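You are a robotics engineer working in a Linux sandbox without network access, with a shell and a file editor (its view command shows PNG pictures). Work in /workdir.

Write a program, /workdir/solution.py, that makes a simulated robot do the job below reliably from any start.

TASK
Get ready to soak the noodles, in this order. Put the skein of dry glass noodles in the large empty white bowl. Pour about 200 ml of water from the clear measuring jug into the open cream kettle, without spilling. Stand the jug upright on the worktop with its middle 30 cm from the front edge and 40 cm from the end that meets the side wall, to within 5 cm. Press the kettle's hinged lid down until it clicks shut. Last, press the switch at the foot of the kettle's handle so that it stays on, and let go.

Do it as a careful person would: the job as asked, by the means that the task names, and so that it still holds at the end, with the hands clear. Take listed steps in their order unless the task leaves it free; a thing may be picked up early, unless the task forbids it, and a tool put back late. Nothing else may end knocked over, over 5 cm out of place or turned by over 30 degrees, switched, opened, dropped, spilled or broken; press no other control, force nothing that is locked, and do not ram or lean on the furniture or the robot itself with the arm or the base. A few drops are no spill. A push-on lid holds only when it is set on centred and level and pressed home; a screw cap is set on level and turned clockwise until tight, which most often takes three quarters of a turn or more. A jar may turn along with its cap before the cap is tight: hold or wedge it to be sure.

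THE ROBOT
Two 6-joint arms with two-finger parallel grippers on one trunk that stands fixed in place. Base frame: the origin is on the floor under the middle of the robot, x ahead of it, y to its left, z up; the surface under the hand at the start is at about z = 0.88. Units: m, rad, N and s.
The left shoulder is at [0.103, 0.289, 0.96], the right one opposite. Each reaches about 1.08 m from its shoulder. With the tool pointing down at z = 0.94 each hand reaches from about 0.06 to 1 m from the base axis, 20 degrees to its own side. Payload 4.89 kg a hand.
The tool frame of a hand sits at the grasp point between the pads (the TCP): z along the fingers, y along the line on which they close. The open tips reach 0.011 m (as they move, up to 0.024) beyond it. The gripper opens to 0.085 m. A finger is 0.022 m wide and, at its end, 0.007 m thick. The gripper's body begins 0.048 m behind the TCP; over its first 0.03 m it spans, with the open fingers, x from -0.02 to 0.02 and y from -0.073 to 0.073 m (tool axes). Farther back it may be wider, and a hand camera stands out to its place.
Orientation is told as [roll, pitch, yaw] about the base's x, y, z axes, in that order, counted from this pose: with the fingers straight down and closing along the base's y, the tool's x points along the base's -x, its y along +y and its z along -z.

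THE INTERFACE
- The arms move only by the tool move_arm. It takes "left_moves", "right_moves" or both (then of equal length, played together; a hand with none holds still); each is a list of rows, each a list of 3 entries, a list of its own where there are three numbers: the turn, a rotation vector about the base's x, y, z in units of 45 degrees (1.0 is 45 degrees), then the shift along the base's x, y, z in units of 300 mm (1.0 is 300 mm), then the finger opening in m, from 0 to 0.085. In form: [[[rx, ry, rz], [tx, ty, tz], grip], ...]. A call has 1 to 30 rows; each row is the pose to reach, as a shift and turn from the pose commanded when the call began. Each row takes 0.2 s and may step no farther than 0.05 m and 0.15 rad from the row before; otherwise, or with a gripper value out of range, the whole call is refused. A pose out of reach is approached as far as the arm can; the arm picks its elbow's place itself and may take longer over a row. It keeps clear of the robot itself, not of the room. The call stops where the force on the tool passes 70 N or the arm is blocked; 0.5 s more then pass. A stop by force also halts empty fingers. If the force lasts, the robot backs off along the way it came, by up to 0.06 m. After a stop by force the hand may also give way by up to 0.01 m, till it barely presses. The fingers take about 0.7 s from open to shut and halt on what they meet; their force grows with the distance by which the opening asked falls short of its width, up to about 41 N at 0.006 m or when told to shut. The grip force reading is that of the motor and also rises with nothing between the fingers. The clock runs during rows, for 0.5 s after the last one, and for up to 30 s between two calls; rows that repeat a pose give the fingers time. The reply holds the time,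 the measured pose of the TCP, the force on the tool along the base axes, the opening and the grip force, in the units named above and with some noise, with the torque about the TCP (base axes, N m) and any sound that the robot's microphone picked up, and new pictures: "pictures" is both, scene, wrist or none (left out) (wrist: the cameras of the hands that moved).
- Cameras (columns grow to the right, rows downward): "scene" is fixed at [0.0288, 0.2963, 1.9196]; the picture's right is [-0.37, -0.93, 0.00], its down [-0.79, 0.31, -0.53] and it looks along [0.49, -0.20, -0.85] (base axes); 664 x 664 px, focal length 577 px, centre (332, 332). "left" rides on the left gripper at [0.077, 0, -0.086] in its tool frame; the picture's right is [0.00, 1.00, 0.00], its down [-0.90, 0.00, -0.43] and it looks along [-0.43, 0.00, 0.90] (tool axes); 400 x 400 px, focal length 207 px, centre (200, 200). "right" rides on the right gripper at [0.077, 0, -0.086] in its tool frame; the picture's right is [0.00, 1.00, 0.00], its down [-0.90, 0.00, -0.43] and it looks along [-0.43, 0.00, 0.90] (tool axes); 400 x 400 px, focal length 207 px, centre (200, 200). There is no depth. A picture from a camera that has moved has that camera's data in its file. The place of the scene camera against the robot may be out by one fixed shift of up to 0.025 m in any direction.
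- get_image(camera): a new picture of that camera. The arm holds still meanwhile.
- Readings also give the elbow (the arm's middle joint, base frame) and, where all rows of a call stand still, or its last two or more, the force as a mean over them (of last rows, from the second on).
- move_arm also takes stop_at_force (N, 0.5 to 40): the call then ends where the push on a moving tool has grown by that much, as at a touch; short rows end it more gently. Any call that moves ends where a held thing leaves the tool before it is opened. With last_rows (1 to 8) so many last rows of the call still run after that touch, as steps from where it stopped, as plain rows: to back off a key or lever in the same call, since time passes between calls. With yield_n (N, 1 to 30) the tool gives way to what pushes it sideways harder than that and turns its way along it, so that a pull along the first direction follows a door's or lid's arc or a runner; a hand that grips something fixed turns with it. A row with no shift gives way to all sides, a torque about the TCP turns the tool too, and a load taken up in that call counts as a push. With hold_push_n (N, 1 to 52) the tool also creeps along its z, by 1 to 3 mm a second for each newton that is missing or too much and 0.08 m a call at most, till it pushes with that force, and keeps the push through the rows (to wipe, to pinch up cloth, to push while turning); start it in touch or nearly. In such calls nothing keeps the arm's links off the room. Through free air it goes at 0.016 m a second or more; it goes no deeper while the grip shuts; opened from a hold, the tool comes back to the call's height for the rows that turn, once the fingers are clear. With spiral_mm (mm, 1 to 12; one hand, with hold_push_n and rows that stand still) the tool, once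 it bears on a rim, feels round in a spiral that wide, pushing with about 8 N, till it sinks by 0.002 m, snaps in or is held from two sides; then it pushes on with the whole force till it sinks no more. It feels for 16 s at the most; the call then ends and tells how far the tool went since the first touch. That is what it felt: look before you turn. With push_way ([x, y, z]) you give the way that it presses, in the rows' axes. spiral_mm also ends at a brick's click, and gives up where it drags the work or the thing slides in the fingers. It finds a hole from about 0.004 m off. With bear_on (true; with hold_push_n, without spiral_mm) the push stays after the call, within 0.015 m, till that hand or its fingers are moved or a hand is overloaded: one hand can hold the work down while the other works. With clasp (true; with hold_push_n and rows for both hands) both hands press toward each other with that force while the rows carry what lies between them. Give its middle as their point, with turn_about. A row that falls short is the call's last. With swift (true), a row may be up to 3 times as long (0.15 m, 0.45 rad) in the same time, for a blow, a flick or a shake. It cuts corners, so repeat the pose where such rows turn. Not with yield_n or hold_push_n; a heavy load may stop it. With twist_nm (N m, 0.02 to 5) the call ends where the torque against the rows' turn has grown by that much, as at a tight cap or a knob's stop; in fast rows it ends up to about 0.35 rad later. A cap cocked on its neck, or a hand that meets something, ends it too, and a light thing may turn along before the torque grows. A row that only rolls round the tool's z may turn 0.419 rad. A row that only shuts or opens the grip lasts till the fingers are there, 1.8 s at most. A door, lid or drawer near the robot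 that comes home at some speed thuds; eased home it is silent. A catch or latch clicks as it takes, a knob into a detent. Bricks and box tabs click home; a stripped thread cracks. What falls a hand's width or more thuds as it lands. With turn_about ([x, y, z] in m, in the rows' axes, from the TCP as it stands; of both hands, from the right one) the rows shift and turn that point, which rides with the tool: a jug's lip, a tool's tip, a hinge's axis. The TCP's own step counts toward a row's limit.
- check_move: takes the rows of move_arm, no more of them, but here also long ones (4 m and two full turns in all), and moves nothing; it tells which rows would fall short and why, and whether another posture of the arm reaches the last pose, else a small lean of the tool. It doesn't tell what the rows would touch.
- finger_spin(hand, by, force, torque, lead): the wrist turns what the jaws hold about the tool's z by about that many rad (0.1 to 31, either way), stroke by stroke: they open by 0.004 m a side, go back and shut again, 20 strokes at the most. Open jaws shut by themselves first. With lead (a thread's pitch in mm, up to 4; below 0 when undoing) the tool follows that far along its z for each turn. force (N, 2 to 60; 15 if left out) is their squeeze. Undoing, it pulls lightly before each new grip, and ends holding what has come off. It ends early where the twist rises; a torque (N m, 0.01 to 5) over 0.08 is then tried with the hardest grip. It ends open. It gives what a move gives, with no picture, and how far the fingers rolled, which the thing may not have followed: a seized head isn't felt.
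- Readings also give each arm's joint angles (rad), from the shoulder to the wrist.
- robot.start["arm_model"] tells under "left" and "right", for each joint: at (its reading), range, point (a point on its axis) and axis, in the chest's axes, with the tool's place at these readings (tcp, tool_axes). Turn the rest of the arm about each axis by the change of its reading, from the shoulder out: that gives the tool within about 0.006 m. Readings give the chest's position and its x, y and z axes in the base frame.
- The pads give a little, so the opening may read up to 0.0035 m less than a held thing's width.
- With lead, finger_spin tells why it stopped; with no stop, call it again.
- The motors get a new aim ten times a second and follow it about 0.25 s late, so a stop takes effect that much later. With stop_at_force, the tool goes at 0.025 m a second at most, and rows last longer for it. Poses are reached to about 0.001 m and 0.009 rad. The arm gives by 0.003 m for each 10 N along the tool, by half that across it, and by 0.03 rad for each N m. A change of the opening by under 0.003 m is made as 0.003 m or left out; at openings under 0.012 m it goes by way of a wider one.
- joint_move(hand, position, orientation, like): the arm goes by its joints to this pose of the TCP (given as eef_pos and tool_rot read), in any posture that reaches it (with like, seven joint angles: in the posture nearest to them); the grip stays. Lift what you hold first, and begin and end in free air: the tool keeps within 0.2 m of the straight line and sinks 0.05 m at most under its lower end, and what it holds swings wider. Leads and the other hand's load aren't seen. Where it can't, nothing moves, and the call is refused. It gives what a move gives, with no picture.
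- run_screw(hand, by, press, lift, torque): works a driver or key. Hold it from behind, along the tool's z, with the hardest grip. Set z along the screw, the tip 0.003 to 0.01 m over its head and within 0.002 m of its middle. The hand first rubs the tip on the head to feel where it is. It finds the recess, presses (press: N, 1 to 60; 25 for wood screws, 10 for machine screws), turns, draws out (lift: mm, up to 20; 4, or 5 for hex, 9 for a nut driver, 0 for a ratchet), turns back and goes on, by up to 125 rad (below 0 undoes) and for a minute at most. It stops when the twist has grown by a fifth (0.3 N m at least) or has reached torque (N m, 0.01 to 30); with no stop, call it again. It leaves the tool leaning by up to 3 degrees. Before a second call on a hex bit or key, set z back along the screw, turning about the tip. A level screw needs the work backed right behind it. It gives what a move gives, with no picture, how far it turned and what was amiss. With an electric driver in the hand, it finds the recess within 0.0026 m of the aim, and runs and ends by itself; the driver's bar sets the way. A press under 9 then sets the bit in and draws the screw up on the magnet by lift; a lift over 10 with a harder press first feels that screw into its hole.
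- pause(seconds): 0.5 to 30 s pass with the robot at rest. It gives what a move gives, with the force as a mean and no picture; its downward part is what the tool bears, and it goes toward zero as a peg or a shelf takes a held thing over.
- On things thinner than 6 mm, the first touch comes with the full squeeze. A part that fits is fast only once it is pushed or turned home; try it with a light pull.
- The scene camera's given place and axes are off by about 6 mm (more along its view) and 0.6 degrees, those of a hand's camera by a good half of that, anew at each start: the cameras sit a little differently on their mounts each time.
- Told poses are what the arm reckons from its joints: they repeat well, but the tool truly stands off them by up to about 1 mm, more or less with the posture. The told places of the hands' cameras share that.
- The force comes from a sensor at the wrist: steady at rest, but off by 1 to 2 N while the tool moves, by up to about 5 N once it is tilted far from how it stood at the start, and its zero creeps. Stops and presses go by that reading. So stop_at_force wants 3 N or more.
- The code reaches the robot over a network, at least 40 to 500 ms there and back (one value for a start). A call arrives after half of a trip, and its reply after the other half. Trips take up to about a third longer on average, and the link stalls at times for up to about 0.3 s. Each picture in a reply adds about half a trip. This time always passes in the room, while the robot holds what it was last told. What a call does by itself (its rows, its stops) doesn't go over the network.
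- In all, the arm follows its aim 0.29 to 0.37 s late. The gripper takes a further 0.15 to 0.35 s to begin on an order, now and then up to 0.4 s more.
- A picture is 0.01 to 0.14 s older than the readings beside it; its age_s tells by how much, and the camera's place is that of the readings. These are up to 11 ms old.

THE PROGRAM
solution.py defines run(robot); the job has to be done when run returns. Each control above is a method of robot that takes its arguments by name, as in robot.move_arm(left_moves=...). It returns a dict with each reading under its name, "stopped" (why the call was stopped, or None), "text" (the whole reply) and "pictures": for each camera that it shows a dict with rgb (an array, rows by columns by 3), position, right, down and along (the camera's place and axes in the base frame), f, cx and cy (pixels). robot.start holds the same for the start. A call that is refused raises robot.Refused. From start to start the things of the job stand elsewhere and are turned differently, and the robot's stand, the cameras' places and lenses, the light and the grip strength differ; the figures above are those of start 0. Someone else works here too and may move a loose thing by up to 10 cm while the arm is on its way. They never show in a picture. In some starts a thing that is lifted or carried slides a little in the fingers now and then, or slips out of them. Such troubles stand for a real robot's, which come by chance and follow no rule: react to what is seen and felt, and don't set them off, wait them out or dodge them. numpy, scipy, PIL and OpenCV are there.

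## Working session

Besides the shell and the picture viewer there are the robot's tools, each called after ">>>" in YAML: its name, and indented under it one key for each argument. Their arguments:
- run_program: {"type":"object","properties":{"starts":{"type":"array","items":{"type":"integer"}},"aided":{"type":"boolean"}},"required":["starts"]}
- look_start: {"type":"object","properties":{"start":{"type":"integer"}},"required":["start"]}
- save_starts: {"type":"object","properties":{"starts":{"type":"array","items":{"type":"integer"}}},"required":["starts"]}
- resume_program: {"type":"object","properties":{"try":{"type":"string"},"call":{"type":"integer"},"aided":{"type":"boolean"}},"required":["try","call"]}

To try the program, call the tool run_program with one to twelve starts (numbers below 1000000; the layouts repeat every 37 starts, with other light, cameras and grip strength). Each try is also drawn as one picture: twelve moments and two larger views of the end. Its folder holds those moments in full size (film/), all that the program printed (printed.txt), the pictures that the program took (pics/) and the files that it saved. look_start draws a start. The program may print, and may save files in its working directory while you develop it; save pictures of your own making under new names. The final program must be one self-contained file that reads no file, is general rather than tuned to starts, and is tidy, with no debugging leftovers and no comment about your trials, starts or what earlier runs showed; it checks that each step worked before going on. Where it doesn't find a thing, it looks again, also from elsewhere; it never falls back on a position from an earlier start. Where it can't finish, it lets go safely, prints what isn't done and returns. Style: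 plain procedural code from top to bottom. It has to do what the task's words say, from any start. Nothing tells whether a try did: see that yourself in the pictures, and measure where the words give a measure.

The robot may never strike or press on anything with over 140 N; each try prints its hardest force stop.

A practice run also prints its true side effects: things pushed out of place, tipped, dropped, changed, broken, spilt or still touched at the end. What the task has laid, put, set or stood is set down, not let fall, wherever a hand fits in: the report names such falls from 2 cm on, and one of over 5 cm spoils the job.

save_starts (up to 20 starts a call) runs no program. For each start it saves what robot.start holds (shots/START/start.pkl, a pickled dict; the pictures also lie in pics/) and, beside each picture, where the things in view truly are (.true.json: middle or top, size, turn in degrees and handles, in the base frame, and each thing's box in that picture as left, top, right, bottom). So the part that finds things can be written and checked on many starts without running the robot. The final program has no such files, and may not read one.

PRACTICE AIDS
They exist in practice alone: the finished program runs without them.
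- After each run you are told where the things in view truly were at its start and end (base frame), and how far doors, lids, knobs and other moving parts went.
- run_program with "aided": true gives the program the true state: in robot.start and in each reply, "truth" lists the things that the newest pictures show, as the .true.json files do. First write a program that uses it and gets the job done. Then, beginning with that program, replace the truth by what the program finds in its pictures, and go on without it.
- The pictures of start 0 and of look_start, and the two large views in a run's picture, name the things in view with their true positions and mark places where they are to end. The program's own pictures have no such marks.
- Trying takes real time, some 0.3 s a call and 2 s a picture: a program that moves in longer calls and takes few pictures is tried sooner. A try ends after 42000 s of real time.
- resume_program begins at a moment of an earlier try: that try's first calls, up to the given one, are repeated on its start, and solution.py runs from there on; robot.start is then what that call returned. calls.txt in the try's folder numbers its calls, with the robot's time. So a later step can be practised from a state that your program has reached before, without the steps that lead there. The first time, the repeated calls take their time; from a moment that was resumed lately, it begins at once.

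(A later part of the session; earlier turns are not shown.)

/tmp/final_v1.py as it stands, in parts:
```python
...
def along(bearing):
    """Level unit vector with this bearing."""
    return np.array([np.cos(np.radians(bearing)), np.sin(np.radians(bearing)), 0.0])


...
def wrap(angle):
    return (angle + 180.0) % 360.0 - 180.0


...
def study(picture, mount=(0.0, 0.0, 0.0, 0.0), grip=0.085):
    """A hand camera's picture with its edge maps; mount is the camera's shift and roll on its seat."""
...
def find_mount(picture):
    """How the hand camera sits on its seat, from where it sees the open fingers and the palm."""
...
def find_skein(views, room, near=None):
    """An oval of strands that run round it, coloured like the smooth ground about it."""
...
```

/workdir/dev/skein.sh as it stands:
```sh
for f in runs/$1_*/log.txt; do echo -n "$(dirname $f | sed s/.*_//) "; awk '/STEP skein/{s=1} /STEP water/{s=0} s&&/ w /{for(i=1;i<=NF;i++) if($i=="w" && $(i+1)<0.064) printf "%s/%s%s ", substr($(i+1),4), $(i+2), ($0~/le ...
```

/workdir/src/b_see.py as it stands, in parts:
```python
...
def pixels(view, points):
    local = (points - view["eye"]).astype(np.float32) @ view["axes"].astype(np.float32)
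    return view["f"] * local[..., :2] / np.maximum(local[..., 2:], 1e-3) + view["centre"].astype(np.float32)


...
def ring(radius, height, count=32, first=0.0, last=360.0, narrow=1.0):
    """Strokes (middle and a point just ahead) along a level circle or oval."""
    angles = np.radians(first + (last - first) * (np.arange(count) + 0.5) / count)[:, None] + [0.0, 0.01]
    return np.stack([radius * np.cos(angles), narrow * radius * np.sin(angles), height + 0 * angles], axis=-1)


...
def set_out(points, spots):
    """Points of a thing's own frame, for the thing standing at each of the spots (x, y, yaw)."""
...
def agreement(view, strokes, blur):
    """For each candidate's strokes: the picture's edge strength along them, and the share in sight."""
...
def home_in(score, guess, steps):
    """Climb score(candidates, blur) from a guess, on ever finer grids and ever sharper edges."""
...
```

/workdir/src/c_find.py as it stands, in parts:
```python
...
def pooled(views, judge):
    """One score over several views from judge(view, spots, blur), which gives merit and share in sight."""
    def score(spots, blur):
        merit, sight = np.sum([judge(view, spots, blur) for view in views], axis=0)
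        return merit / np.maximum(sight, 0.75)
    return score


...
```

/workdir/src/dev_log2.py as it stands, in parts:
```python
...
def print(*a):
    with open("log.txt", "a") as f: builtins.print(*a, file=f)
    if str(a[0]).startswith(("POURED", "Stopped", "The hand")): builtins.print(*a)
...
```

>>> run_program:
  starts: [74001,126,115,0,112,83,138,121]
  aided: true

```text
start 74001: the program ran to its end; ended at 59 s after 26 calls; force stops 0; side effects: none; picture: runs/036_start74001/film.png
truly, at the start (base frame, m): skein of dry glass noodles middle [0.592, 0.178, 0.895], turned -15.0 degrees; soaking bowl middle [0.445, -0.26, 0.922], turned 169.0 degrees; measuring jug middle [0.328, 0.042, 0.952], turned -136.0 degrees; kettle middle [0.925, 0.317, 0.994], turned -70.0 degrees; worktop left of the sink top [0.45, -0.1, 0.88], turned -90.0 degrees; kettle lid middle [0.933, 0.297, 1.152], turned to 82.0 degrees (shut 0.0, open 82.0); kettle switch middle [0.842, 0.262, 0.918], turned to 0.0 degrees (shut 0.0, open 14.0)
truly, at the end (base frame, m): skein of dry glass noodles middle [0.444, -0.259, 0.926], turned -37.0 degrees; soaking bowl middle [0.445, -0.26, 0.922], turned 169.0 degrees; measuring jug middle [0.328, 0.042, 0.952], turned -136.0 degrees; kettle middle [0.925, 0.317, 0.994], turned -70.0 degrees; worktop left of the sink top [0.45, -0.1, 0.88], turned -90.0 degrees; kettle lid middle [0.933, 0.297, 1.152], turned to 82.0 degrees (shut 0.0, open 82.0)
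truly, parts that move: kettle lid turns from 0 (shut) to 82 (open) degrees: 82 at the start, 82 to 82 on the way, 82 at the end; kettle switch turns from 0 (shut) to 14 (open) degrees: 0 at the start, 0 to 0 on the way, 0 at the end; induction plate heat dial turns from 210 (shut) to 0 (open) degrees: 210 at the start, 210 to 210 on the way, 210 at the end; kitchen scale tare button slides from 0 (shut) to 2 (open) mm: -0 at the start, -0 to -0 on the way, -0 at the end

start 126: the program ran to its end; ended at 71 s after 31 calls; force stops 0; side effects: none; picture: runs/036_start126/film.png
truly, at the start (base frame, m): skein of dry glass noodles middle [0.354, 0.248, 0.895], turned -100.0 degrees; soaking bowl middle [0.358, -0.366, 0.922], turned 74.0 degrees; measuring jug middle [0.354, 0.065, 0.952], turned -33.0 degrees; kettle middle [0.925, 0.317, 0.994], turned -70.0 degrees; worktop left of the sink top [0.45, -0.1, 0.88], turned -90.0 degrees; kettle lid middle [0.933, 0.297, 1.152], turned to 82.0 degrees (shut 0.0, open 82.0); kettle switch middle [0.842, 0.262, 0.918], turned to 0.0 degrees (shut 0.0, open 14.0)
truly, at the end (base frame, m): skein of dry glass noodles middle [0.357, -0.367, 0.926], turned -8.0 degrees; soaking bowl middle [0.358, -0.366, 0.922], turned 74.0 degrees; measuring jug middle [0.354, 0.065, 0.952], turned -33.0 degrees; kettle middle [0.925, 0.317, 0.994], turned -70.0 degrees; worktop left of the sink top [0.45, -0.1, 0.88], turned -90.0 degrees; kettle switch middle [0.842, 0.262, 0.918], turned to 0.0 degrees (shut 0.0, open 14.0)
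truly, parts that move: kettle lid turns from 0 (shut) to 82 (open) degrees: 82 at the start, 82 to 82 on the way, 82 at the end; kettle switch turns from 0 (shut) to 14 (open) degrees: 0 at the start, 0 to 0 on the way, 0 at the end; kitchen scale tare button slides from 0 (shut) to 2 (open) mm: -0 at the start, -0 to -0 on the way, -0 at the end; induction plate heat dial turns from 210 (shut) to 0 (open) degrees: 210 at the start, 210 to 210 on the way, 210 at the end

start 115: the program ran to its end; ended at 61 s after 26 calls; force stops 0; side effects: none; picture: runs/036_start115/film.png
truly, at the start (base frame, m): skein of dry glass noodles middle [0.372, 0.121, 0.895], turned -82.0 degrees; soaking bowl middle [0.461, -0.296, 0.922], turned 63.0 degrees; measuring jug middle [0.519, 0.095, 0.952], turned 84.0 degrees; kettle middle [0.925, 0.317, 0.994], turned -70.0 degrees; worktop left of the sink top [0.45, -0.1, 0.88], turned -90.0 degrees; kettle lid middle [0.933, 0.297, 1.152], turned to 82.0 degrees (shut 0.0, open 82.0); kettle switch middle [0.842, 0.262, 0.918], turned to 0.0 degrees (shut 0.0, open 14.0)
truly, at the end (base frame, m): skein of dry glass noodles middle [0.461, -0.296, 0.926], turned 172.0 degrees; soaking bowl middle [0.461, -0.296, 0.922], turned 63.0 degrees; measuring jug middle [0.519, 0.095, 0.952], turned 84.0 degrees; kettle middle [0.925, 0.317, 0.994], turned -70.0 degrees; worktop left of the sink top [0.45, -0.1, 0.88], turned -90.0 degrees; kettle lid middle [0.933, 0.297, 1.152], turned to 82.0 degrees (shut 0.0, open 82.0); kettle switch middle [0.842, 0.262, 0.918], turned to 0.0 degrees (shut 0.0, open 14.0)
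truly, parts that move: kettle lid turns from 0 (shut) to 82 (open) degrees: 82 at the start, 82 to 82 on the way, 82 at the end; kettle switch turns from 0 (shut) to 14 (open) degrees: 0 at the start, 0 to 0 on the way, 0 at the end; induction plate heat dial turns from 210 (shut) to 0 (open) degrees: 210 at the start, 210 to 210 on the way, 210 at the end; kitchen scale tare button slides from 0 (shut) to 2 (open) mm: -0 at the start, -0 to -0 on the way, -0 at the end

start 0: the program ran to its end; ended at 60 s after 26 calls; force stops 0; side effects: none; picture: runs/036_start0/film.png
truly, at the start (base frame, m): skein of dry glass noodles middle [0.348, 0.353, 0.895], turned 150.0 degrees; soaking bowl middle [0.334, -0.258, 0.922], turned 4.0 degrees; measuring jug middle [0.51, 0.269, 0.952], turned 1.0 degrees; kettle middle [0.925, 0.367, 0.994], turned -70.0 degrees; worktop left of the sink top [0.45, -0.05, 0.88], turned -90.0 degrees; kettle lid middle [0.933, 0.347, 1.152], turned to 82.0 degrees (shut 0.0, open 82.0); kettle switch middle [0.842, 0.312, 0.918], turned to 0.0 degrees (shut 0.0, open 14.0)
truly, at the end (base frame, m): skein of dry glass noodles middle [0.333, -0.258, 0.926], turned 121.0 degrees; soaking bowl middle [0.334, -0.258, 0.922], turned 4.0 degrees; measuring jug middle [0.51, 0.269, 0.952], turned 1.0 degrees; kettle middle [0.925, 0.367, 0.994], turned -70.0 degrees; worktop left of the sink top [0.45, -0.05, 0.88], turned -90.0 degrees
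truly, parts that move: kettle lid turns from 0 (shut) to 82 (open) degrees: 82 at the start, 82 to 82 on the way, 82 at the end; kettle switch turns from 0 (shut) to 14 (open) degrees: 0 at the start, 0 to 0 on the way, 0 at the end; kitchen scale tare button slides from 0 (shut) to 2 (open) mm: -0 at the start, -0 to -0 on the way, -0 at the end; second top drawer slides from 0 (shut) to 475 (open) mm: 0 at the start, 0 to 0 on the way, 0 at the end; induction plate heat dial turns from 210 (shut) to 0 (open) degrees: 210 at the start, 210 to 210 on the way, 210 at the end; second second drawer slides from 0 (shut) to 475 (open) mm: 0 at the start, 0 to 0 on the way, 0 at the end

start 112: the program ran to its end; ended at 61 s after 26 calls; force stops 0; side effects: none; picture: runs/036_start112/film.png
truly, at the start (base frame, m): skein of dry glass noodles middle [0.592, 0.178, 0.895], turned -15.0 degrees; soaking bowl middle [0.445, -0.26, 0.922], turned 169.0 degrees; measuring jug middle [0.328, 0.042, 0.952], turned -136.0 degrees; kettle middle [0.925, 0.317, 0.994], turned -70.0 degrees; worktop left of the sink top [0.45, -0.1, 0.88], turned -90.0 degrees; kettle lid middle [0.933, 0.297, 1.152], turned to 82.0 degrees (shut 0.0, open 82.0); kettle switch middle [0.842, 0.262, 0.918], turned to 0.0 degrees (shut 0.0, open 14.0)
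truly, at the end (base frame, m): skein of dry glass noodles middle [0.447, -0.259, 0.926], turned -46.0 degrees; soaking bowl middle [0.445, -0.26, 0.922], turned 169.0 degrees; measuring jug middle [0.328, 0.042, 0.952], turned -136.0 degrees; kettle middle [0.925, 0.317, 0.994], turned -70.0 degrees; worktop left of the sink top [0.45, -0.1, 0.88], turned -90.0 degrees
truly, parts that move: kettle lid turns from 0 (shut) to 82 (open) degrees: 82 at the start, 82 to 82 on the way, 82 at the end; kettle switch turns from 0 (shut) to 14 (open) degrees: 0 at the start, 0 to 0 on the way, 0 at the end; induction plate heat dial turns from 210 (shut) to 0 (open) degrees: 210 at the start, 210 to 210 on the way, 210 at the end; kitchen scale tare button slides from 0 (shut) to 2 (open) mm: -0 at the start, -0 to -0 on the way, -0 at the end; second second drawer slides from 0 (shut) to 475 (open) mm: 0 at the start, 0 to 0 on the way, 0 at the end

start 83: the program ran to its end; ended at 70 s after 27 calls; force stops 0; side effects: none; picture: runs/036_start83/film.png
truly, at the start (base frame, m): skein of dry glass noodles middle [0.403, 0.218, 0.895], turned -16.0 degrees; soaking bowl middle [0.473, -0.333, 0.922], turned -83.0 degrees; measuring jug middle [0.486, 0.036, 0.952], turned -90.0 degrees; kettle middle [0.925, 0.317, 0.994], turned -70.0 degrees; worktop left of the sink top [0.45, -0.1, 0.88], turned -90.0 degrees; kettle lid middle [0.933, 0.297, 1.152], turned to 82.0 degrees (shut 0.0, open 82.0); kettle switch middle [0.842, 0.262, 0.918], turned to 0.0 degrees (shut 0.0, open 14.0)
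truly, at the end (base frame, m): skein of dry glass noodles middle [0.474, -0.333, 0.926], turned -16.0 degrees; soaking bowl middle [0.473, -0.333, 0.922], turned -83.0 degrees; measuring jug middle [0.486, 0.036, 0.952], turned -90.0 degrees; kettle middle [0.925, 0.317, 0.994], turned -70.0 degrees; worktop left of the sink top [0.45, -0.1, 0.88], turned -90.0 degrees; kettle lid middle [0.933, 0.297, 1.152], turned to 82.0 degrees (shut 0.0, open 82.0); kettle switch middle [0.842, 0.262, 0.918], turned to 0.0 degrees (shut 0.0, open 14.0)
truly, parts that move: kettle lid turns from 0 (shut) to 82 (open) degrees: 82 at the start, 82 to 82 on the way, 82 at the end; kettle switch turns from 0 (shut) to 14 (open) degrees: 0 at the start, 0 to 0 on the way, 0 at the end; induction plate heat dial turns from 210 (shut) to 0 (open) degrees: 210 at the start, 210 to 210 on the way, 210 at the end; kitchen scale tare button slides from 0 (shut) to 2 (open) mm: -0 at the start, -0 to -0 on the way, -0 at the end

start 138: the program ran to its end; ended at 61 s after 26 calls; force stops 0; side effects: none; picture: runs/036_start138/film.png
truly, at the start (base frame, m): skein of dry glass noodles middle [0.42, 0.07, 0.895], turned 128.0 degrees; soaking bowl middle [0.446, -0.14, 0.922], turned -77.0 degrees; measuring jug middle [0.432, 0.328, 0.952], turned 75.0 degrees; kettle middle [0.975, 0.317, 0.994], turned -70.0 degrees; worktop left of the sink top [0.5, -0.1, 0.88], turned -90.0 degrees; kettle lid middle [0.983, 0.297, 1.152], turned to 82.0 degrees (shut 0.0, open 82.0); kettle switch middle [0.892, 0.262, 0.918], turned to 0.0 degrees (shut 0.0, open 14.0)
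truly, at the end (base frame, m): skein of dry glass noodles middle [0.447, -0.14, 0.925], turned 23.0 degrees; soaking bowl middle [0.446, -0.14, 0.922], turned -77.0 degrees; measuring jug middle [0.432, 0.328, 0.952], turned 75.0 degrees; kettle middle [0.975, 0.317, 0.994], turned -70.0 degrees; worktop left of the sink top [0.5, -0.1, 0.88], turned -90.0 degrees; kettle lid middle [0.983, 0.297, 1.152], turned to 82.0 degrees (shut 0.0, open 82.0); kettle switch middle [0.892, 0.262, 0.918], turned to 0.0 degrees (shut 0.0, open 14.0)
truly, parts that move: kettle lid turns from 0 (shut) to 82 (open) degrees: 82 at the start, 82 to 82 on the way, 82 at the end; kettle switch turns from 0 (shut) to 14 (open) degrees: 0 at the start, 0 to 0 on the way, 0 at the end; induction plate heat dial turns from 210 (shut) to 0 (open) degrees: 210 at the start, 210 to 210 on the way, 210 at the end; kitchen scale tare button slides from 0 (shut) to 2 (open) mm: -0 at the start, -0 to -0 on the way, -0 at the end

start 121: the program ran to its end; ended at 62 s after 26 calls; force stops 0; side effects: none; picture: runs/036_start121/film.png
truly, at the start (base frame, m): skein of dry glass noodles middle [0.42, 0.324, 0.895], turned -90.0 degrees; soaking bowl middle [0.53, -0.054, 0.922], turned -86.0 degrees; measuring jug middle [0.448, 0.167, 0.952], turned -24.0 degrees; kettle middle [0.975, 0.317, 0.994], turned -70.0 degrees; worktop left of the sink top [0.5, -0.1, 0.88], turned -90.0 degrees; kettle lid middle [0.983, 0.297, 1.152], turned to 82.0 degrees (shut 0.0, open 82.0); kettle switch middle [0.892, 0.262, 0.918], turned to 0.0 degrees (shut 0.0, open 14.0)
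truly, at the end (base frame, m): skein of dry glass noodles middle [0.527, -0.053, 0.925], turned -47.0 degrees; soaking bowl middle [0.53, -0.054, 0.922], turned -86.0 degrees; measuring jug middle [0.448, 0.167, 0.952], turned -24.0 degrees; kettle middle [0.975, 0.317, 0.994], turned -70.0 degrees; worktop left of the sink top [0.5, -0.1, 0.88], turned -90.0 degrees
truly, parts that move: kettle lid turns from 0 (shut) to 82 (open) degrees: 82 at the start, 82 to 82 on the way, 82 at the end; kettle switch turns from 0 (shut) to 14 (open) degrees: 0 at the start, 0 to 0 on the way, 0 at the end; induction plate heat dial turns from 210 (shut) to 0 (open) degrees: 210 at the start, 210 to 210 on the way, 210 at the end; kitchen scale tare button slides from 0 (shut) to 2 (open) mm: -0 at the start, -0 to -0 on the way, -0 at the end; second top drawer slides from 0 (shut) to 475 (open) mm: 0 at the start, 0 to 0 on the way, 0 at the end; second second drawer slides from 0 (shut) to 475 (open) mm: 0 at the start, 0 to 0 on the way, 0 at the end
```

```bash
cd /workdir; bash dev/skein.sh 036
```

```text
start0 604/0.0 544/6.0 544/6.4 544/5.6 54/5.1 54/5.2 54/6.0 54/5.6 
start112 603/0.0 547/3.4 547/3.1 547/2.9 547/3.0 547/3.1 547/2.8 547/2.8 
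start115 6/0.1 54/5.0 54/4.9 54/6.1 54/4.8 54/5.7 54/5.6 54/4.7 
start121 605/0.0 545/3.0 545/3.0 545/3.0 545/2.7 545/2.9 545/2.7 545/2.4! 
start126 602/0.0 595/2.3! 538/2.7 538/2.3 538/2.2 538/2.0 538/2.6 538/2.2 
start138 601/0.0 543/3.6 543/3.1 543/3.4 543/3.6 543/3.2 543/3.8 543/3.2 
start74001 605/0.1 544/5.3 544/5.8 544/5.3 544/5.0 541/5.1 541/5.1 536/4.1 
start83 599/0.0 544/3.0 544/3.7 544/3.4 544/3.3 544/3.9 544/3.5 544/3.3 
```

```bash
cd /workdir; sed -n '/STEP skein/,$p' runs/036_start121/log.txt | cut -c1-260; sed -n '/STEP skein/,$p' runs/036_start126/log.txt | cut -c1-260 | sed -n 9,30p; sed -n '/STEP skein/,$p' runs/036_start74001/log.txt | cut -c1-260 | sed -n 9,30p
```

```text
STEP skein into the bowl
  t=12.7 r [0.5002, -0.5598, 1.3598] [0.0, -0.002, 0.002] F [0.2, 0.3, -0.5] T [-0.06, 0.03, 0.0] w 0.0851 0.0 
plan_pick left 0.023 [ 0.  0. -1.]
  t=16.6 l [0.4183, 0.3238, 1.0941] [0.002, -0.004, -1.568] F [-0.5, -0.5, 0.0] T [0.07, -0.07, 0.01] w 0.0851 0.1 
 pic v04_close_skein190 {'skein o': ([0.42, 0.324, 0.895], -90.0, 0), 'soaking': ([0.53, -0.054, 0.922], -86.0, 0), 'measuri': ([0.448, 0.167, 0.952], -24.0, 0)}
SEE skein [0.417 0.32 ] yaw 97 err [-3. -4.] 7  merit [1.13, 1.11, 1.0, 0.94]
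  t=22.0 l [0.4173, 0.3193, 0.9991] [-0.005, 0.002, -1.457] F [-0.6, -0.6, 0.6] T [0.09, -0.09, 0.02] w 0.0851 0.0 
 pic v05_close_skein095 {'skein o': ([0.42, 0.324, 0.895], -90.0, 0), 'soaking': ([0.53, -0.054, 0.922], -86.0, 0), 'measuri': ([0.448, 0.167, 0.952], -24.0, 0)}
SEE skein [0.416 0.319] yaw 95 err [-4. -5.] 5  merit [1.11, 1.11, 1.11, 0.93]
  t=25.4 l [0.4169, 0.3194, 0.9541] [0.0, -0.002, -1.475] F [-0.4, -0.3, -0.1] T [0.04, -0.05, 0.01] w 0.0764 0.0 
  t=28.3 l [0.4163, 0.3188, 0.9037] [0.002, 0.005, -1.482] F [-0.5, -0.4, 0.3] T [0.05, -0.07, 0.01] w 0.0764 0.1 
  t=30.4 l [0.4162, 0.3187, 0.9036] [0.002, 0.005, -1.482] F [-0.3, -0.4, 0.2] T [0.06, -0.04, 0.01] w 0.0605 0.0 
  t=32.2 l [0.4163, 0.3187, 0.9039] [0.002, 0.007, -1.484] F [-0.1, -0.3, 1.0] T [0.04, -0.03, 0.0] w 0.0545 3.0 
  t=33.9 l [0.4163, 0.3187, 0.9039] [0.002, 0.007, -1.482] F [-0.4, -0.1, 1.0] T [0.03, -0.07, 0.01] w 0.0545 3.0 
  t=35.1 l [0.4163, 0.3187, 0.9039] [0.002, 0.007, -1.482] F [-0.5, -0.4, 0.7] T [0.06, -0.08, 0.01] w 0.0545 3.0 
  t=38.0 l [0.416, 0.3185, 1.0937] [0.004, -0.002, -1.482] F [-0.5, -0.3, -0.2] T [0.03, -0.08, -0.02] w 0.0545 2.7 
plan_drop left 0.012
  t=42.1 l [0.5305, -0.0549, 1.0859] [-0.002, 0.002, -0.696] F [-0.6, 0.1, -1.2] T [-0.03, -0.08, 0.0] w 0.0545 2.9 
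 pic v06_close_bowl160 {'skein o': ([0.527, -0.051, 1.077], -46.0, 0), 'soaking': ([0.53, -0.054, 0.922], -86.0, 0), 'measuri': ([0.448, 0.167, 0.952], -24.0, 0)}
SEE bowl [ 0.53  -0.055] yaw 0 err [ 0. -1.] 0  merit [2.25, 0.34, 0.31]
  t=46.5 l [0.5308, -0.0549, 1.0071] [-0.002, 0.0, -0.696] F [-0.6, -0.3, -0.1] T [0.03, -0.08, 0.02] w 0.0545 2.7 
 pic v07_close_bowl083 {'skein o': ([0.527, -0.052, 0.998], -46.0, 1), 'soaking': ([0.53, -0.054, 0.922], -86.0, 0), 'measuri': ([0.448, 0.167, 0.952], -24.0, 0)}
SEE bowl [ 0.53  -0.055] yaw 0 err [ 0. -1.] 0  merit [1.67, 0.3, 0.24]
  t=51.2 l [0.5295, -0.0547, 0.9261] [0.002, -0.007, -0.696] F [0.8, 0.4, 1.8] T [0.09, -0.05, 0.03] w 0.0545 2.4 !! ['stopped in row 3 (left hand): the held thing left the tool; the commanded pose is now the measured one']
  t=53.1 l [0.5295, -0.0547, 0.9261] [0.002, -0.007, -0.696] F [-0.2, -0.6, 0.1] T [0.08, -0.02, 0.02] w 0.0681 0.0 
  t=55.0 l [0.5295, -0.0548, 1.0799] [0.002, -0.009, -0.696] F [-0.5, 0.3, -0.8] T [-0.04, -0.07, -0.01] w 0.0681 0.1 
 pic v08_skein_is_in_bowl {'skein o': ([0.527, -0.053, 0.925], -47.0, 6), 'soaking': ([0.53, -0.054, 0.922], -86.0, 0), 'measuri': ([0.448, 0.167, 0.952], -24.0, 0)}
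in bowl True (np.float64(0.9431818181818182), np.float32(2.6434002))
  t=56.5 r [0.5002, -0.5598, 1.3597] [0.0, -0.002, 0.002] F [-0.5, 0.1, -0.1] T [0.0, -0.08, 0.0] w 0.0851 0.0 
  t=58.0 l [0.5293, -0.0551, 1.1804] [0.002, -0.009, -0.696] F [-0.9, -0.6, 0.5] T [0.1, -0.13, 0.01] w 0.0681 0.0 
  t=62.1 l [0.4997, 0.3399, 1.54] [-0.005, -1.042, 0.004] F [-2.5, -1.1, -2.9] T [0.15, -0.55, 0.13] w 0.0681 0.0 
 pic v07_close_skein095 {'skein o': ([0.354, 0.248, 0.895], -100.0, 0), 'soaking': ([0.358, -0.366, 0.922], 74.0, 0), 'measuri': ([0.354, 0.065, 0.952], -33.0, 0)}
SEE skein [0.354 0.247] yaw 79 err [-0. -1.] -1  merit [1.5, 1.5, 1.5, 1.07]
  t=35.6 r [0.3534, 0.247, 0.954] [0.004, 0.003, -1.768] F [-0.1, 0.3, -0.1] T [-0.04, -0.02, 0.03] w 0.0762 0.1 
  t=38.3 r [0.3536, 0.2475, 0.9045] [-0.007, -0.004, -1.768] F [-0.1, 0.3, -0.1] T [-0.03, -0.02, 0.03] w 0.0765 0.0 
  t=40.1 r [0.3536, 0.2475, 0.9045] [-0.007, -0.004, -1.768] F [0.0, 0.2, 0.0] T [-0.01, -0.01, 0.02] w 0.0602 0.0 
  t=42.1 r [0.3535, 0.2474, 0.9044] [-0.009, -0.006, -1.768] F [-0.3, 0.4, 0.4] T [-0.05, -0.06, 0.02] w 0.0595 2.3 !! ['stopped in row 3 (right hand): the held thing left the tool; the commanded pose is now the measured one']
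  t=43.8 r [0.3535, 0.2474, 0.9045] [-0.009, -0.006, -1.768] F [-0.3, 0.4, 0.2] T [-0.07, -0.06, 0.02] w 0.0538 2.7 
  t=45.0 r [0.3535, 0.2474, 0.9045] [-0.009, -0.006, -1.768] F [-0.3, 0.6, 0.1] T [-0.08, -0.05, 0.02] w 0.0538 2.3 
  t=47.8 r [0.3537, 0.2465, 1.0937] [0.002, -0.004, -1.768] F [-0.4, 0.1, -1.1] T [0.0, -0.08, 0.02] w 0.0538 2.2 
plan_drop right 0.012
  t=53.6 r [0.3576, -0.3667, 1.0854] [0.0, 0.007, -0.192] F [-0.1, 0.3, -0.7] T [-0.02, -0.01, 0.0] w 0.0538 2.0 
 pic v08_close_bowl160 {'skein o': ([0.357, -0.366, 1.076], -10.0, 1), 'soaking': ([0.358, -0.366, 0.922], 74.0, 0), 'measuri': ([0.354, 0.065, 0.952], -33.0, 0)}
SEE bowl [ 0.358 -0.367] yaw 0 err [-0. -1.] 0  merit [0.81, 0.47, 0.37]
  t=57.8 r [0.3587, -0.3665, 1.0078] [-0.003, -0.002, -0.202] F [-0.3, 0.2, -0.7] T [0.0, -0.06, 0.02] w 0.0538 2.6 
 pic v09_close_bowl083 {'skein o': ([0.358, -0.367, 0.999], -10.0, 0), 'soaking': ([0.358, -0.366, 0.922], 74.0, 0), 'measuri': ([0.354, 0.065, 0.952], -33.0, 0)}
SEE bowl [ 0.358 -0.366] yaw 0 err [-0. -0.] 0  merit [1.28, 0.27, 0.21]
  t=62.2 r [0.3576, -0.3663, 0.9336] [-0.004, 0.0, -0.194] F [-0.1, 0.0, -1.1] T [0.02, -0.01, -0.01] w 0.0538 2.2 !! ["stopped in row 3 (right hand): the force on the tool changed by as much as was asked; the commanded pose now lies on the row's lin"]
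  t=64.0 r [0.3576, -0.3663, 0.9338] [-0.004, 0.0, -0.194] F [-0.7, 0.3, -0.3] T [-0.03, -0.1, -0.01] w 0.0685 0.1 
  t=65.7 r [0.3575, -0.3662, 1.08] [-0.004, 0.0, -0.194] F [-0.4, 0.0, -0.2] T [0.0, -0.07, -0.02] w 0.0685 0.1 
 pic v10_skein_is_in_bowl {'skein o': ([0.357, -0.367, 0.926], -8.0, 2), 'soaking': ([0.358, -0.366, 0.922], 74.0, 0), 'measuri': ([0.354, 0.065, 0.952], -33.0, 0)}
in bowl True (np.float64(0.821969696969697), np.float32(2.1906447))
  t=67.4 r [0.3575, -0.3661, 1.1799] [-0.004, -0.002, -0.194] F [0.0, 0.1, -0.9] T [-0.01, -0.01, -0.02] w 0.0685 0.1 
SEE skein [0.589 0.17 ] yaw 149 err [-3. -8.] -16  merit [1.11, 1.03, 0.91, 0.91]
  t=23.6 l [0.5896, 0.1701, 0.9533] [-0.002, 0.003, -0.543] F [0.1, -0.4, 0.2] T [0.04, 0.01, -0.01] w 0.0765 0.0 
  t=26.3 l [0.5889, 0.1702, 0.9047] [0.002, -0.003, -0.532] F [0.1, 0.0, 0.5] T [-0.01, 0.01, 0.0] w 0.0765 0.0 
  t=28.0 l [0.5889, 0.1703, 0.9047] [0.002, -0.003, -0.532] F [0.0, -0.1, 0.3] T [0.01, 0.0, 0.01] w 0.0605 0.1 
  t=29.8 l [0.5884, 0.1704, 0.9051] [0.004, -0.003, -0.532] F [-0.4, 0.1, 3.0] T [0.01, -0.02, 0.03] w 0.0544 5.3 
  t=31.4 l [0.5884, 0.1704, 0.905] [0.004, -0.003, -0.532] F [-0.1, 0.3, 2.7] T [-0.03, 0.01, 0.03] w 0.0544 5.8 
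  t=32.5 l [0.5884, 0.1704, 0.905] [0.004, -0.003, -0.532] F [-0.2, 0.2, 3.2] T [-0.01, 0.0, 0.02] w 0.0544 5.3 
  t=35.3 l [0.5897, 0.1703, 1.0935] [0.0, 0.002, -0.541] F [0.5, 0.5, -0.8] T [-0.07, 0.06, -0.02] w 0.0544 5.0 
plan_drop left 0.012
  t=39.9 l [0.4449, -0.2607, 1.0847] [0.0, -0.003, -0.799] F [-0.1, 0.5, -0.2] T [-0.07, -0.01, 0.0] w 0.0541 5.1 
 pic v06_close_bowl160 {'skein o': ([0.444, -0.259, 1.075], -35.0, 0), 'soaking': ([0.445, -0.26, 0.922], 169.0, 0), 'measuri': ([0.328, 0.042, 0.952], -136.0, 0)}
SEE bowl [ 0.446 -0.26 ] yaw 0 err [1. 0.] 0  merit [2.2, 0.33, 0.28]
  t=44.0 l [0.4456, -0.26, 1.0083] [-0.001, -0.003, -0.799] F [-0.2, 0.1, 0.1] T [-0.02, -0.03, 0.01] w 0.0541 5.1 
 pic v07_close_bowl083 {'skein o': ([0.445, -0.259, 0.998], -35.0, 0), 'soaking': ([0.445, -0.26, 0.922], 169.0, 0), 'measuri': ([0.328, 0.042, 0.952], -136.0, 0)}
SEE bowl [ 0.445 -0.26 ] yaw 0 err [-0.  0.] 0  merit [1.81, 0.32, 0.19]
  t=48.2 l [0.445, -0.2597, 0.9354] [0.004, 0.002, -0.799] F [0.1, 0.5, -0.6] T [-0.08, 0.03, 0.0] w 0.0536 4.1 !! ["stopped in row 3 (left hand): the force on the tool changed by as much as was asked; the commanded pose now lies on the row's line"]
  t=50.0 l [0.445, -0.2597, 0.9356] [0.004, 0.002, -0.799] F [-0.1, 0.4, -0.3] T [-0.06, 0.0, -0.01] w 0.0685 0.1 
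  t=51.7 l [0.4451, -0.2597, 1.0799] [0.004, 0.002, -0.799] F [0.0, -0.2, -0.5] T [0.03, 0.01, -0.01] w 0.0685 0.0 
 pic v08_skein_is_in_bowl {'skein o': ([0.444, -0.259, 0.926], -37.0, 3), 'soaking': ([0.445, -0.26, 0.922], 169.0, 0), 'measuri': ([0.328, 0.042, 0.952], -136.0, 0)}
in bowl True (np.float64(0.9659090909090909), np.float32(2.5973358))
  t=53.0 r [0.4996, -0.5602, 1.3599] [0.0, -0.002, -0.002] F [0.5, -0.4, -0.1] T [0.07, 0.07, 0.0] w 0.0851 0.1 
  t=54.5 l [0.4277, -0.2286, 1.1804] [0.004, 0.002, -0.799] F [-0.1, -0.4, -0.3] T [0.06, -0.01, 0.0] w 0.0685 0.0 
```

```bash
cd /workdir; cat > dev/t31.py <<'E'
import sys,glob,pickle,numpy as np,cv2,importlib.util,os
from multiprocessing import Pool
path=sys.argv[1] if len(sys.argv)>1 else '/workdir/dev/final_v1.py'
spec=importlib.util.spec_from_file_location('s',path); s=importlib.util.module_from_spec(spec); spec.loader.exec_module(s)
def load(f):
    d=pickle.load(open(f,'rb')); d['pic']=dict(d['pic'],rgb=cv2.imread(f[:-4]+'.png')[...,::-1].copy()); return d
MO=pickle.load(open('/tmp/mo.pkl','rb')) if os.path.exists('/tmp/mo.pkl') else {}
def mount(f,h):
    k=(os.path.dirname(f),h)
    if k not in MO: MO[k]=s.find_mount(load(k[0]+('/v01_start.pkl' if h=='left' else '/v02_start.pkl'))['pic'])
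    return MO[k]
def view_of(f):
    d=load(f); h=d['camera']
    return d,s.study(d['pic'],mount(f,h),d['read'][h+'_grip_width'])
def one(f):
    d,view=view_of(f)
    t=d['truth'].get('skein of dry glass noodles')
    if not t: return None
    rng=np.random.default_rng(len(f)); out=[]
    for k in range(3):
        room={'corner':{'place':np.array([0.2,0.65])+rng.uniform(0,0.006,2)}}
        got=[]
        old=s.best_of; s.best_of=lambda fits,least:(got.append(max(x[1] for x in fits)),old(fits,least))[1]
        r=s.find_skein([view],room,np.array(t['centre'][:2])); s.best_of=old
        if r is None: out.append((99,99,99,got[0])); continue
        e=(r['place']-t['centre'][:2])*1000; a=s.along(t['yaw'])[:2]
        out.append((e@a,e@[-a[1],a[0]],s.wrap(2*(r['yaw']-t['yaw']))/2,got[0]))
    return f,np.array(out),MO
FILES=sorted(glob.glob('/workdir/runs/*/v*close_skein*.pkl'))
if __name__=='__main__':
    cv2.setNumThreads(1)
    R=[r for r in Pool(os.cpu_count()).map(one,FILES) if r]
    for r in R: MO.update(r[2])
    pickle.dump(MO,open('/tmp/mo.pkl','wb'))
    for tag in('190','095'):
        A=np.concatenate([o for f,o,_ in R if tag in f[-8:]]); ok=A[:,0]<90
        print(tag,len(A),'none',(~ok).sum(),'rms',np.sqrt((A[ok,:3]**2).mean(0)).round(2),'max',np.abs(A[ok,:3]).max(0).round(1),'merit',np.percentile(A[:,3],[0,5,50]).round(2))
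    for f,o,_ in R:
        if (np.abs(o[:,:3])>[4,3,5]).any(): print(f[14:],o.round(1).tolist())
E
nproc; time python dev/t31.py
```

```text
2
190 186 none 0 rms [2.38 1.21 2.58] max [10.7  2.8 17.2] merit [1.08 1.31 1.66]
095 147 none 0 rms [2.7  1.13 2.76] max [ 7.8  5.4 12.2] merit [1.09 1.26 1.57]
012_start35/v06_close_skein075.pkl [[1.6, 0.4, 5.4, 1.5], [1.8, 0.4, 6.4, 1.6], [1.7, 0.4, 6.4, 1.5]]
012_start6/v05_close_skein075.pkl [[-10.5, -1.1, -1.1, 1.2], [-10.3, -1.1, -1.1, 1.2], [-10.4, -1.1, -1.3, 1.2]]
012_start6/v08_close_skein075.pkl [[-10.4, -2.4, -4.1, 1.2], [-10.4, -2.3, -4.0, 1.2], [-9.3, 0.1, 2.3, 1.1]]
014_start16/v06_close_skein095.pkl [[-2.6, 1.6, 2.8, 1.3], [-2.6, 1.6, 3.0, 1.3], [4.6, 2.5, 0.7, 1.2]]
014_start29/v05_close_skein095.pkl [[4.6, 1.7, -1.6, 1.5], [5.0, 1.8, -0.2, 1.5], [4.7, 1.7, -1.6, 1.5]]
015_start108/v05_close_skein095.pkl [[-7.2, 0.3, 1.3, 1.3], [-7.1, 1.4, 1.3, 1.3], [-7.2, 0.0, 3.2, 1.3]]
015_start86/v05_close_skein095.pkl [[4.6, 0.2, -2.5, 1.6], [4.6, 0.5, -2.5, 1.6], [1.1, 0.8, 2.3, 1.5]]
016_start112/v05_close_skein095.pkl [[-4.8, -0.1, -6.0, 1.1], [1.1, -0.9, -3.2, 1.3], [1.2, -0.9, -3.2, 1.3]]
016_start121/v04_close_skein190.pkl [[10.7, 2.7, -16.4, 1.1], [3.4, 0.0, -3.0, 1.4], [10.6, 2.5, -17.2, 1.2]]
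016_start121/v05_close_skein095.pkl [[0.3, -0.8, -1.2, 1.4], [7.8, -2.7, 6.0, 1.1], [0.3, -0.7, -1.3, 1.4]]
016_start130/v05_close_skein095.pkl [[4.3, 1.3, 1.5, 1.7], [4.2, 1.2, 1.3, 1.7], [4.3, 1.3, 1.3, 1.7]]
017_start126/v08_close_skein190.pkl [[-4.4, 0.3, -1.2, 1.8], [-4.2, 0.3, -1.2, 1.8], [-3.9, 0.4, -1.2, 1.8]]
017_start134/v05_close_skein095.pkl [[5.1, 1.7, -4.2, 1.6], [5.0, 1.7, -4.2, 1.6], [5.2, 1.7, -4.2, 1.6]]
017_start134/v06_close_skein190.pkl [[2.9, 0.4, 0.2, 1.6], [2.9, 0.3, 0.2, 1.6], [9.5, 0.3, -9.7, 1.5]]
017_start134/v08_close_skein095.pkl [[5.8, 1.2, -3.9, 1.6], [5.9, 1.3, -3.7, 1.6], [6.0, 1.2, -3.7, 1.6]]
017_start134/v14_close_skein095.pkl [[6.1, 2.0, -3.8, 1.5], [6.1, 2.0, -4.0, 1.5], [6.1, 2.0, -3.8, 1.5]]
017_start135/v09_close_skein095.pkl [[3.0, -1.1, -4.0, 1.5], [-0.9, -0.8, 1.1, 1.5], [4.1, -1.3, -2.7, 1.5]]
017_start136/v09_close_skein095.pkl [[-0.3, -0.5, 6.2, 1.6], [-0.6, -0.9, 3.2, 1.6], [0.1, -0.6, 2.3, 1.6]]
017_start138/v05_close_skein095.pkl [[-1.5, -0.3, -1.0, 1.5], [4.3, 0.1, -6.8, 1.4], [-1.6, 0.0, -0.9, 1.5]]
021_start74001/v05_close_skein095.pkl [[-2.6, -1.7, -4.0, 1.2], [-0.8, -1.8, -6.2, 1.3], [-0.8, -1.7, -5.5, 1.3]]
036_start121/v04_close_skein190.pkl [[4.8, -2.8, 6.4, 1.1], [2.1, -0.4, -1.0, 1.3], [5.1, 1.6, -4.5, 1.3]]
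036_start121/v05_close_skein095.pkl [[6.1, -0.7, 3.2, 1.2], [6.3, -0.8, 3.2, 1.2], [-0.5, -5.4, 12.2, 1.1]]
036_start138/v04_close_skein190.pkl [[4.8, -1.0, 0.2, 1.2], [4.8, -1.0, 0.2, 1.2], [-1.2, 0.3, 1.0, 1.5]]
real	0m54.739s
user	1m44.185s
sys	0m0.682s
```

```bash
cd /workdir; cat > dev/t32.py <<'E'
import sys; sys.argv=sys.argv[:1]; sys.path.insert(0,'/workdir/dev')
from t31 import *
ims=[]
for f in ['036_start74001/v05_close_skein095','036_start121/v05_close_skein095','015_start108/v05_close_skein095','017_start134/v14_close_skein095','012_start6/v05_close_skein075','016_start121/v04_close_skein190']:
    f='/workdir/runs/'+f+'.pkl'; d,v=view_of(f); t=d['truth']['skein of dry glass noodles']
    sp=np.array([[t['centre'][0],t['centre'][1],t['yaw']]])
    c=s.pixels(v,s.set_out(np.array([[0,0,0.02]]),sp))[0,0].astype(int); x0,y0=c[0]-70,c[1]-70
    row=[]
    for im in (d['pic']['rgb'],np.repeat((v['rough']*85).astype(np.uint8)[...,None],3,2)):
        im=cv2.resize(np.ascontiguousarray(im[y0:y0+140,x0:x0+140]),None,fx=3,fy=3,interpolation=cv2.INTER_CUBIC)
        for o in (s.ring(0.0485, 0.017, 40, narrow=0.55), s.ring(0.029, 0.022, 24, narrow=0.28)):
            for p in s.pixels(v,s.set_out(o[:,0],sp))[0]: cv2.circle(im,(int((p[0]-x0+.5)*3),int((p[1]-y0+.5)*3)),1,(255,0,0),-1)
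        row.append(im)
    ims.append(np.hstack(row))
cv2.imwrite('/tmp/c.png',np.vstack([np.hstack(ims[i:i+2]) for i in(0,2,4)])[...,::-1])
E
python dev/t32.py
```

```text
(no output)
```

View /tmp/c.png

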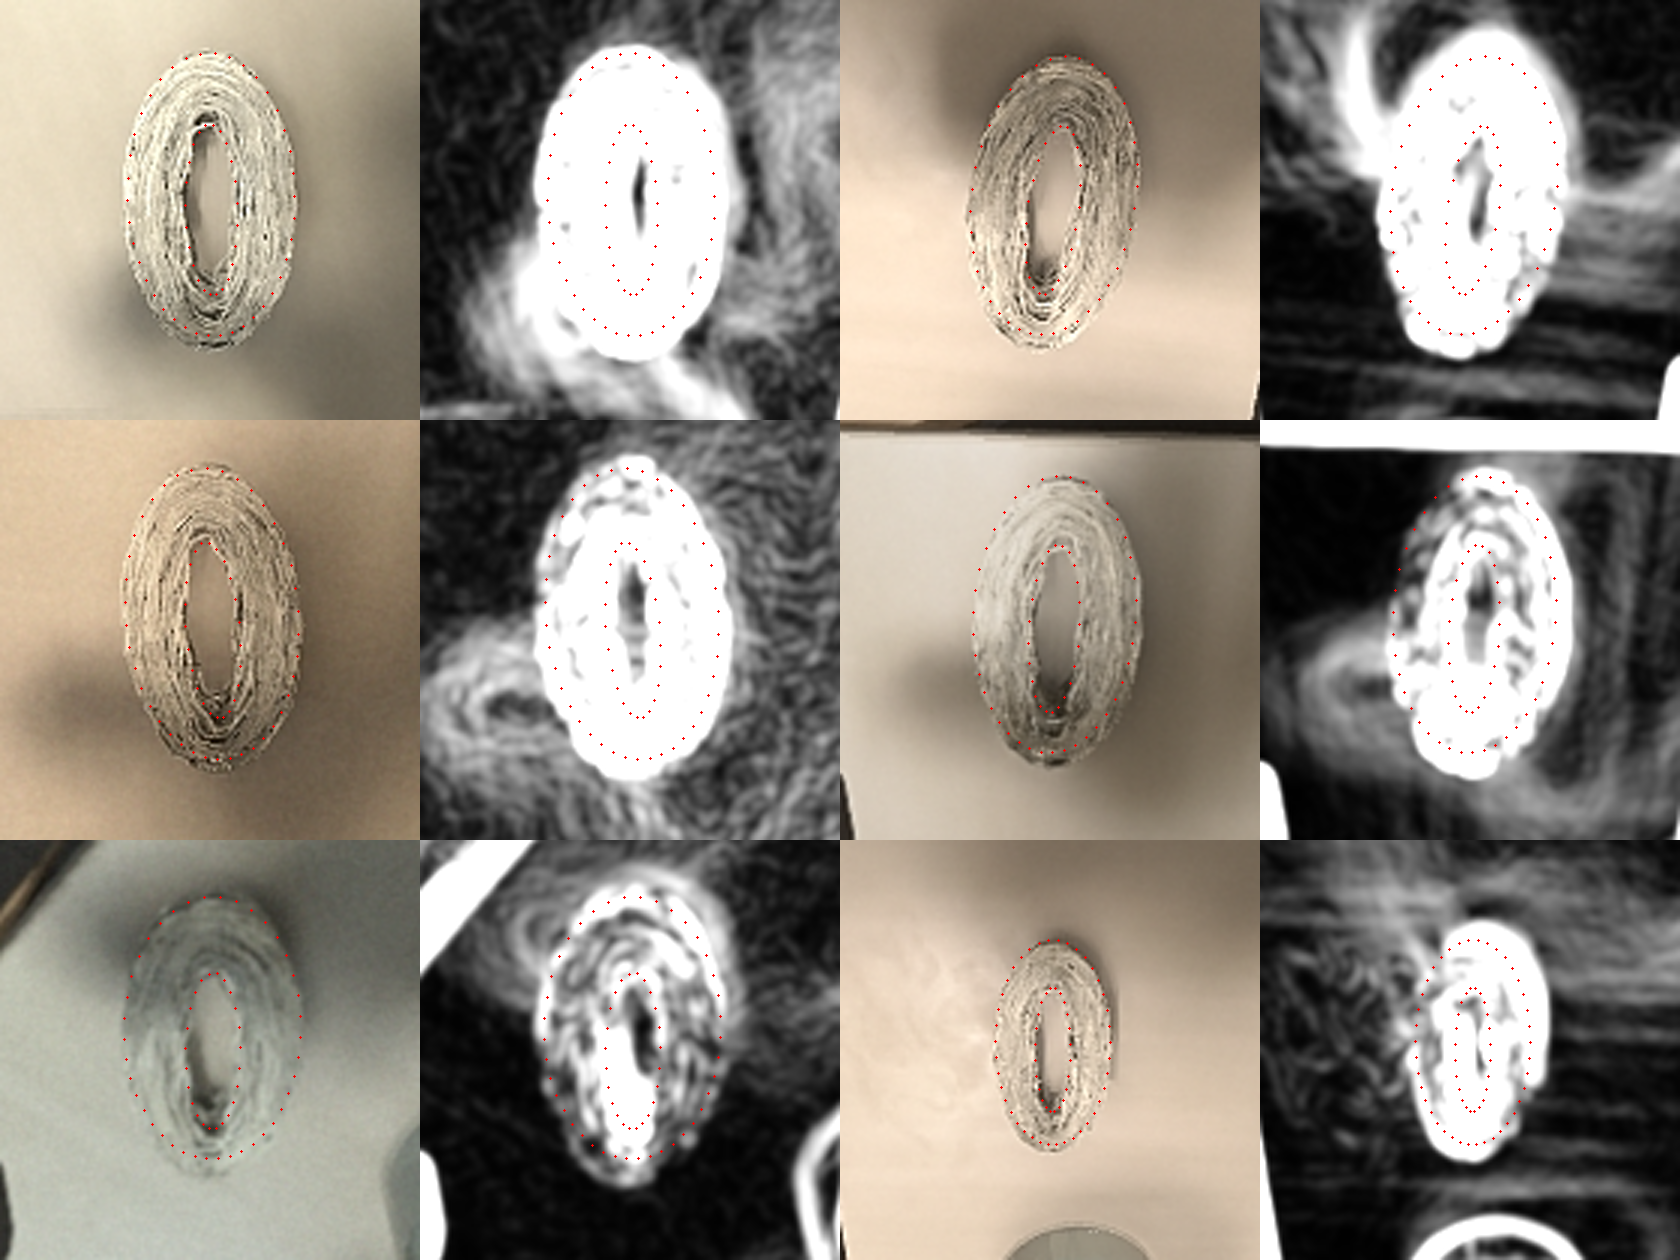

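```bash
cd /workdir; cat > dev/t33.py <<'E'
import sys; sys.argv=sys.argv[:1]; sys.path.insert(0,'/workdir/dev')
from t31 import *
def strands(rs,hs): return np.concatenate([s.ring(r,h,40,narrow=(r-0.0212)/r) for r,h in zip(rs,hs)])
V={'a':strands(np.linspace(0.029,0.0485,6),[0.022,0.028,0.03,0.03,0.026,0.017]),
   'b':strands(np.linspace(0.029,0.0485,6),[0.022]*6),
   'c':strands(np.linspace(0.029,0.049,9),[0.025]*9),
   'd':strands(np.linspace(0.029,0.049,9),[0.02]*9)}
def two(f):
    d,v=view_of(f); t=d['truth'].get('skein of dry glass noodles')
    if not t: return None
    rng=np.random.default_rng(1); a=s.along(t['yaw'])[:2]; out={}
    for k,S in V.items():
        o=[]
        for i in range(3):
            g=np.array([t['centre'][0],t['centre'][1],t['yaw']])+rng.uniform(-1,1,3)*[0.009,0.009,16]
            r,m=s.home_in(s.pooled([v],lambda view,spots,blur:s.agreement(view,s.set_out(S,spots),max(blur,1.2))),g,(0.004,0.004,7))
            e=(r[:2]-t['centre'][:2])*1000
            o.append((e@a,e@[-a[1],a[0]],s.wrap(2*(r[2]-t['yaw']))/2,m))
        out[k]=np.array(o)
    return f,out
if __name__=='__main__':
    R=[r for r in Pool(2).map(two,FILES) if r]
    for k in V:
        for tag in('190','095','075'):
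            A=np.concatenate([o[k] for f,o in R if tag in f[-8:]])
            print(k,tag,len(A),'rms',np.sqrt((A[:,:3]**2).mean(0)).round(2),'max',np.abs(A[:,:3]).max(0).round(1),'merit',np.percentile(A[:,3],[0,5,50]).round(2))
E
time python dev/t33.py
```

```text
a 190 186 rms [3.19 2.18 3.65] max [ 9.9 15.7 13.3] merit [0.38 0.4  0.49]
a 095 147 rms [3.05 0.95 1.9 ] max [7.3 3.4 4.7] merit [0.41 0.47 0.53]
a 075 15 rms [3.88 0.48 1.65] max [5.3 1.2 2.5] merit [0.41 0.41 0.54]
b 190 186 rms [1.8  1.92 3.17] max [ 7.6 10.9 14.9] merit [0.38 0.4  0.48]
b 095 147 rms [1.46 0.72 0.99] max [6.1 1.6 3.7] merit [0.4  0.47 0.54]
b 075 15 rms [1.82 0.23 1.26] max [2.8 0.4 2.3] merit [0.39 0.39 0.56]
c 190 186 rms [2.19 2.11 3.48] max [ 9.  12.6 14.5] merit [0.37 0.4  0.47]
c 095 147 rms [2.13 0.71 1.08] max [8.3 1.6 3. ] merit [0.37 0.44 0.51]
c 075 15 rms [1.58 0.26 0.92] max [3.5 0.5 1.8] merit [0.37 0.37 0.5 ]
d 190 186 rms [2.12 1.86 3.4 ] max [ 7.6 11.3 12.5] merit [0.37 0.4  0.47]
d 095 147 rms [2.11 0.72 1.05] max [5.8 1.8 6. ] merit [0.36 0.44 0.51]
d 075 15 rms [3.1  0.33 1.49] max [4.1 0.5 3.1] merit [0.37 0.37 0.51]
real	0m18.617s
user	0m34.883s
sys	0m0.622s
```

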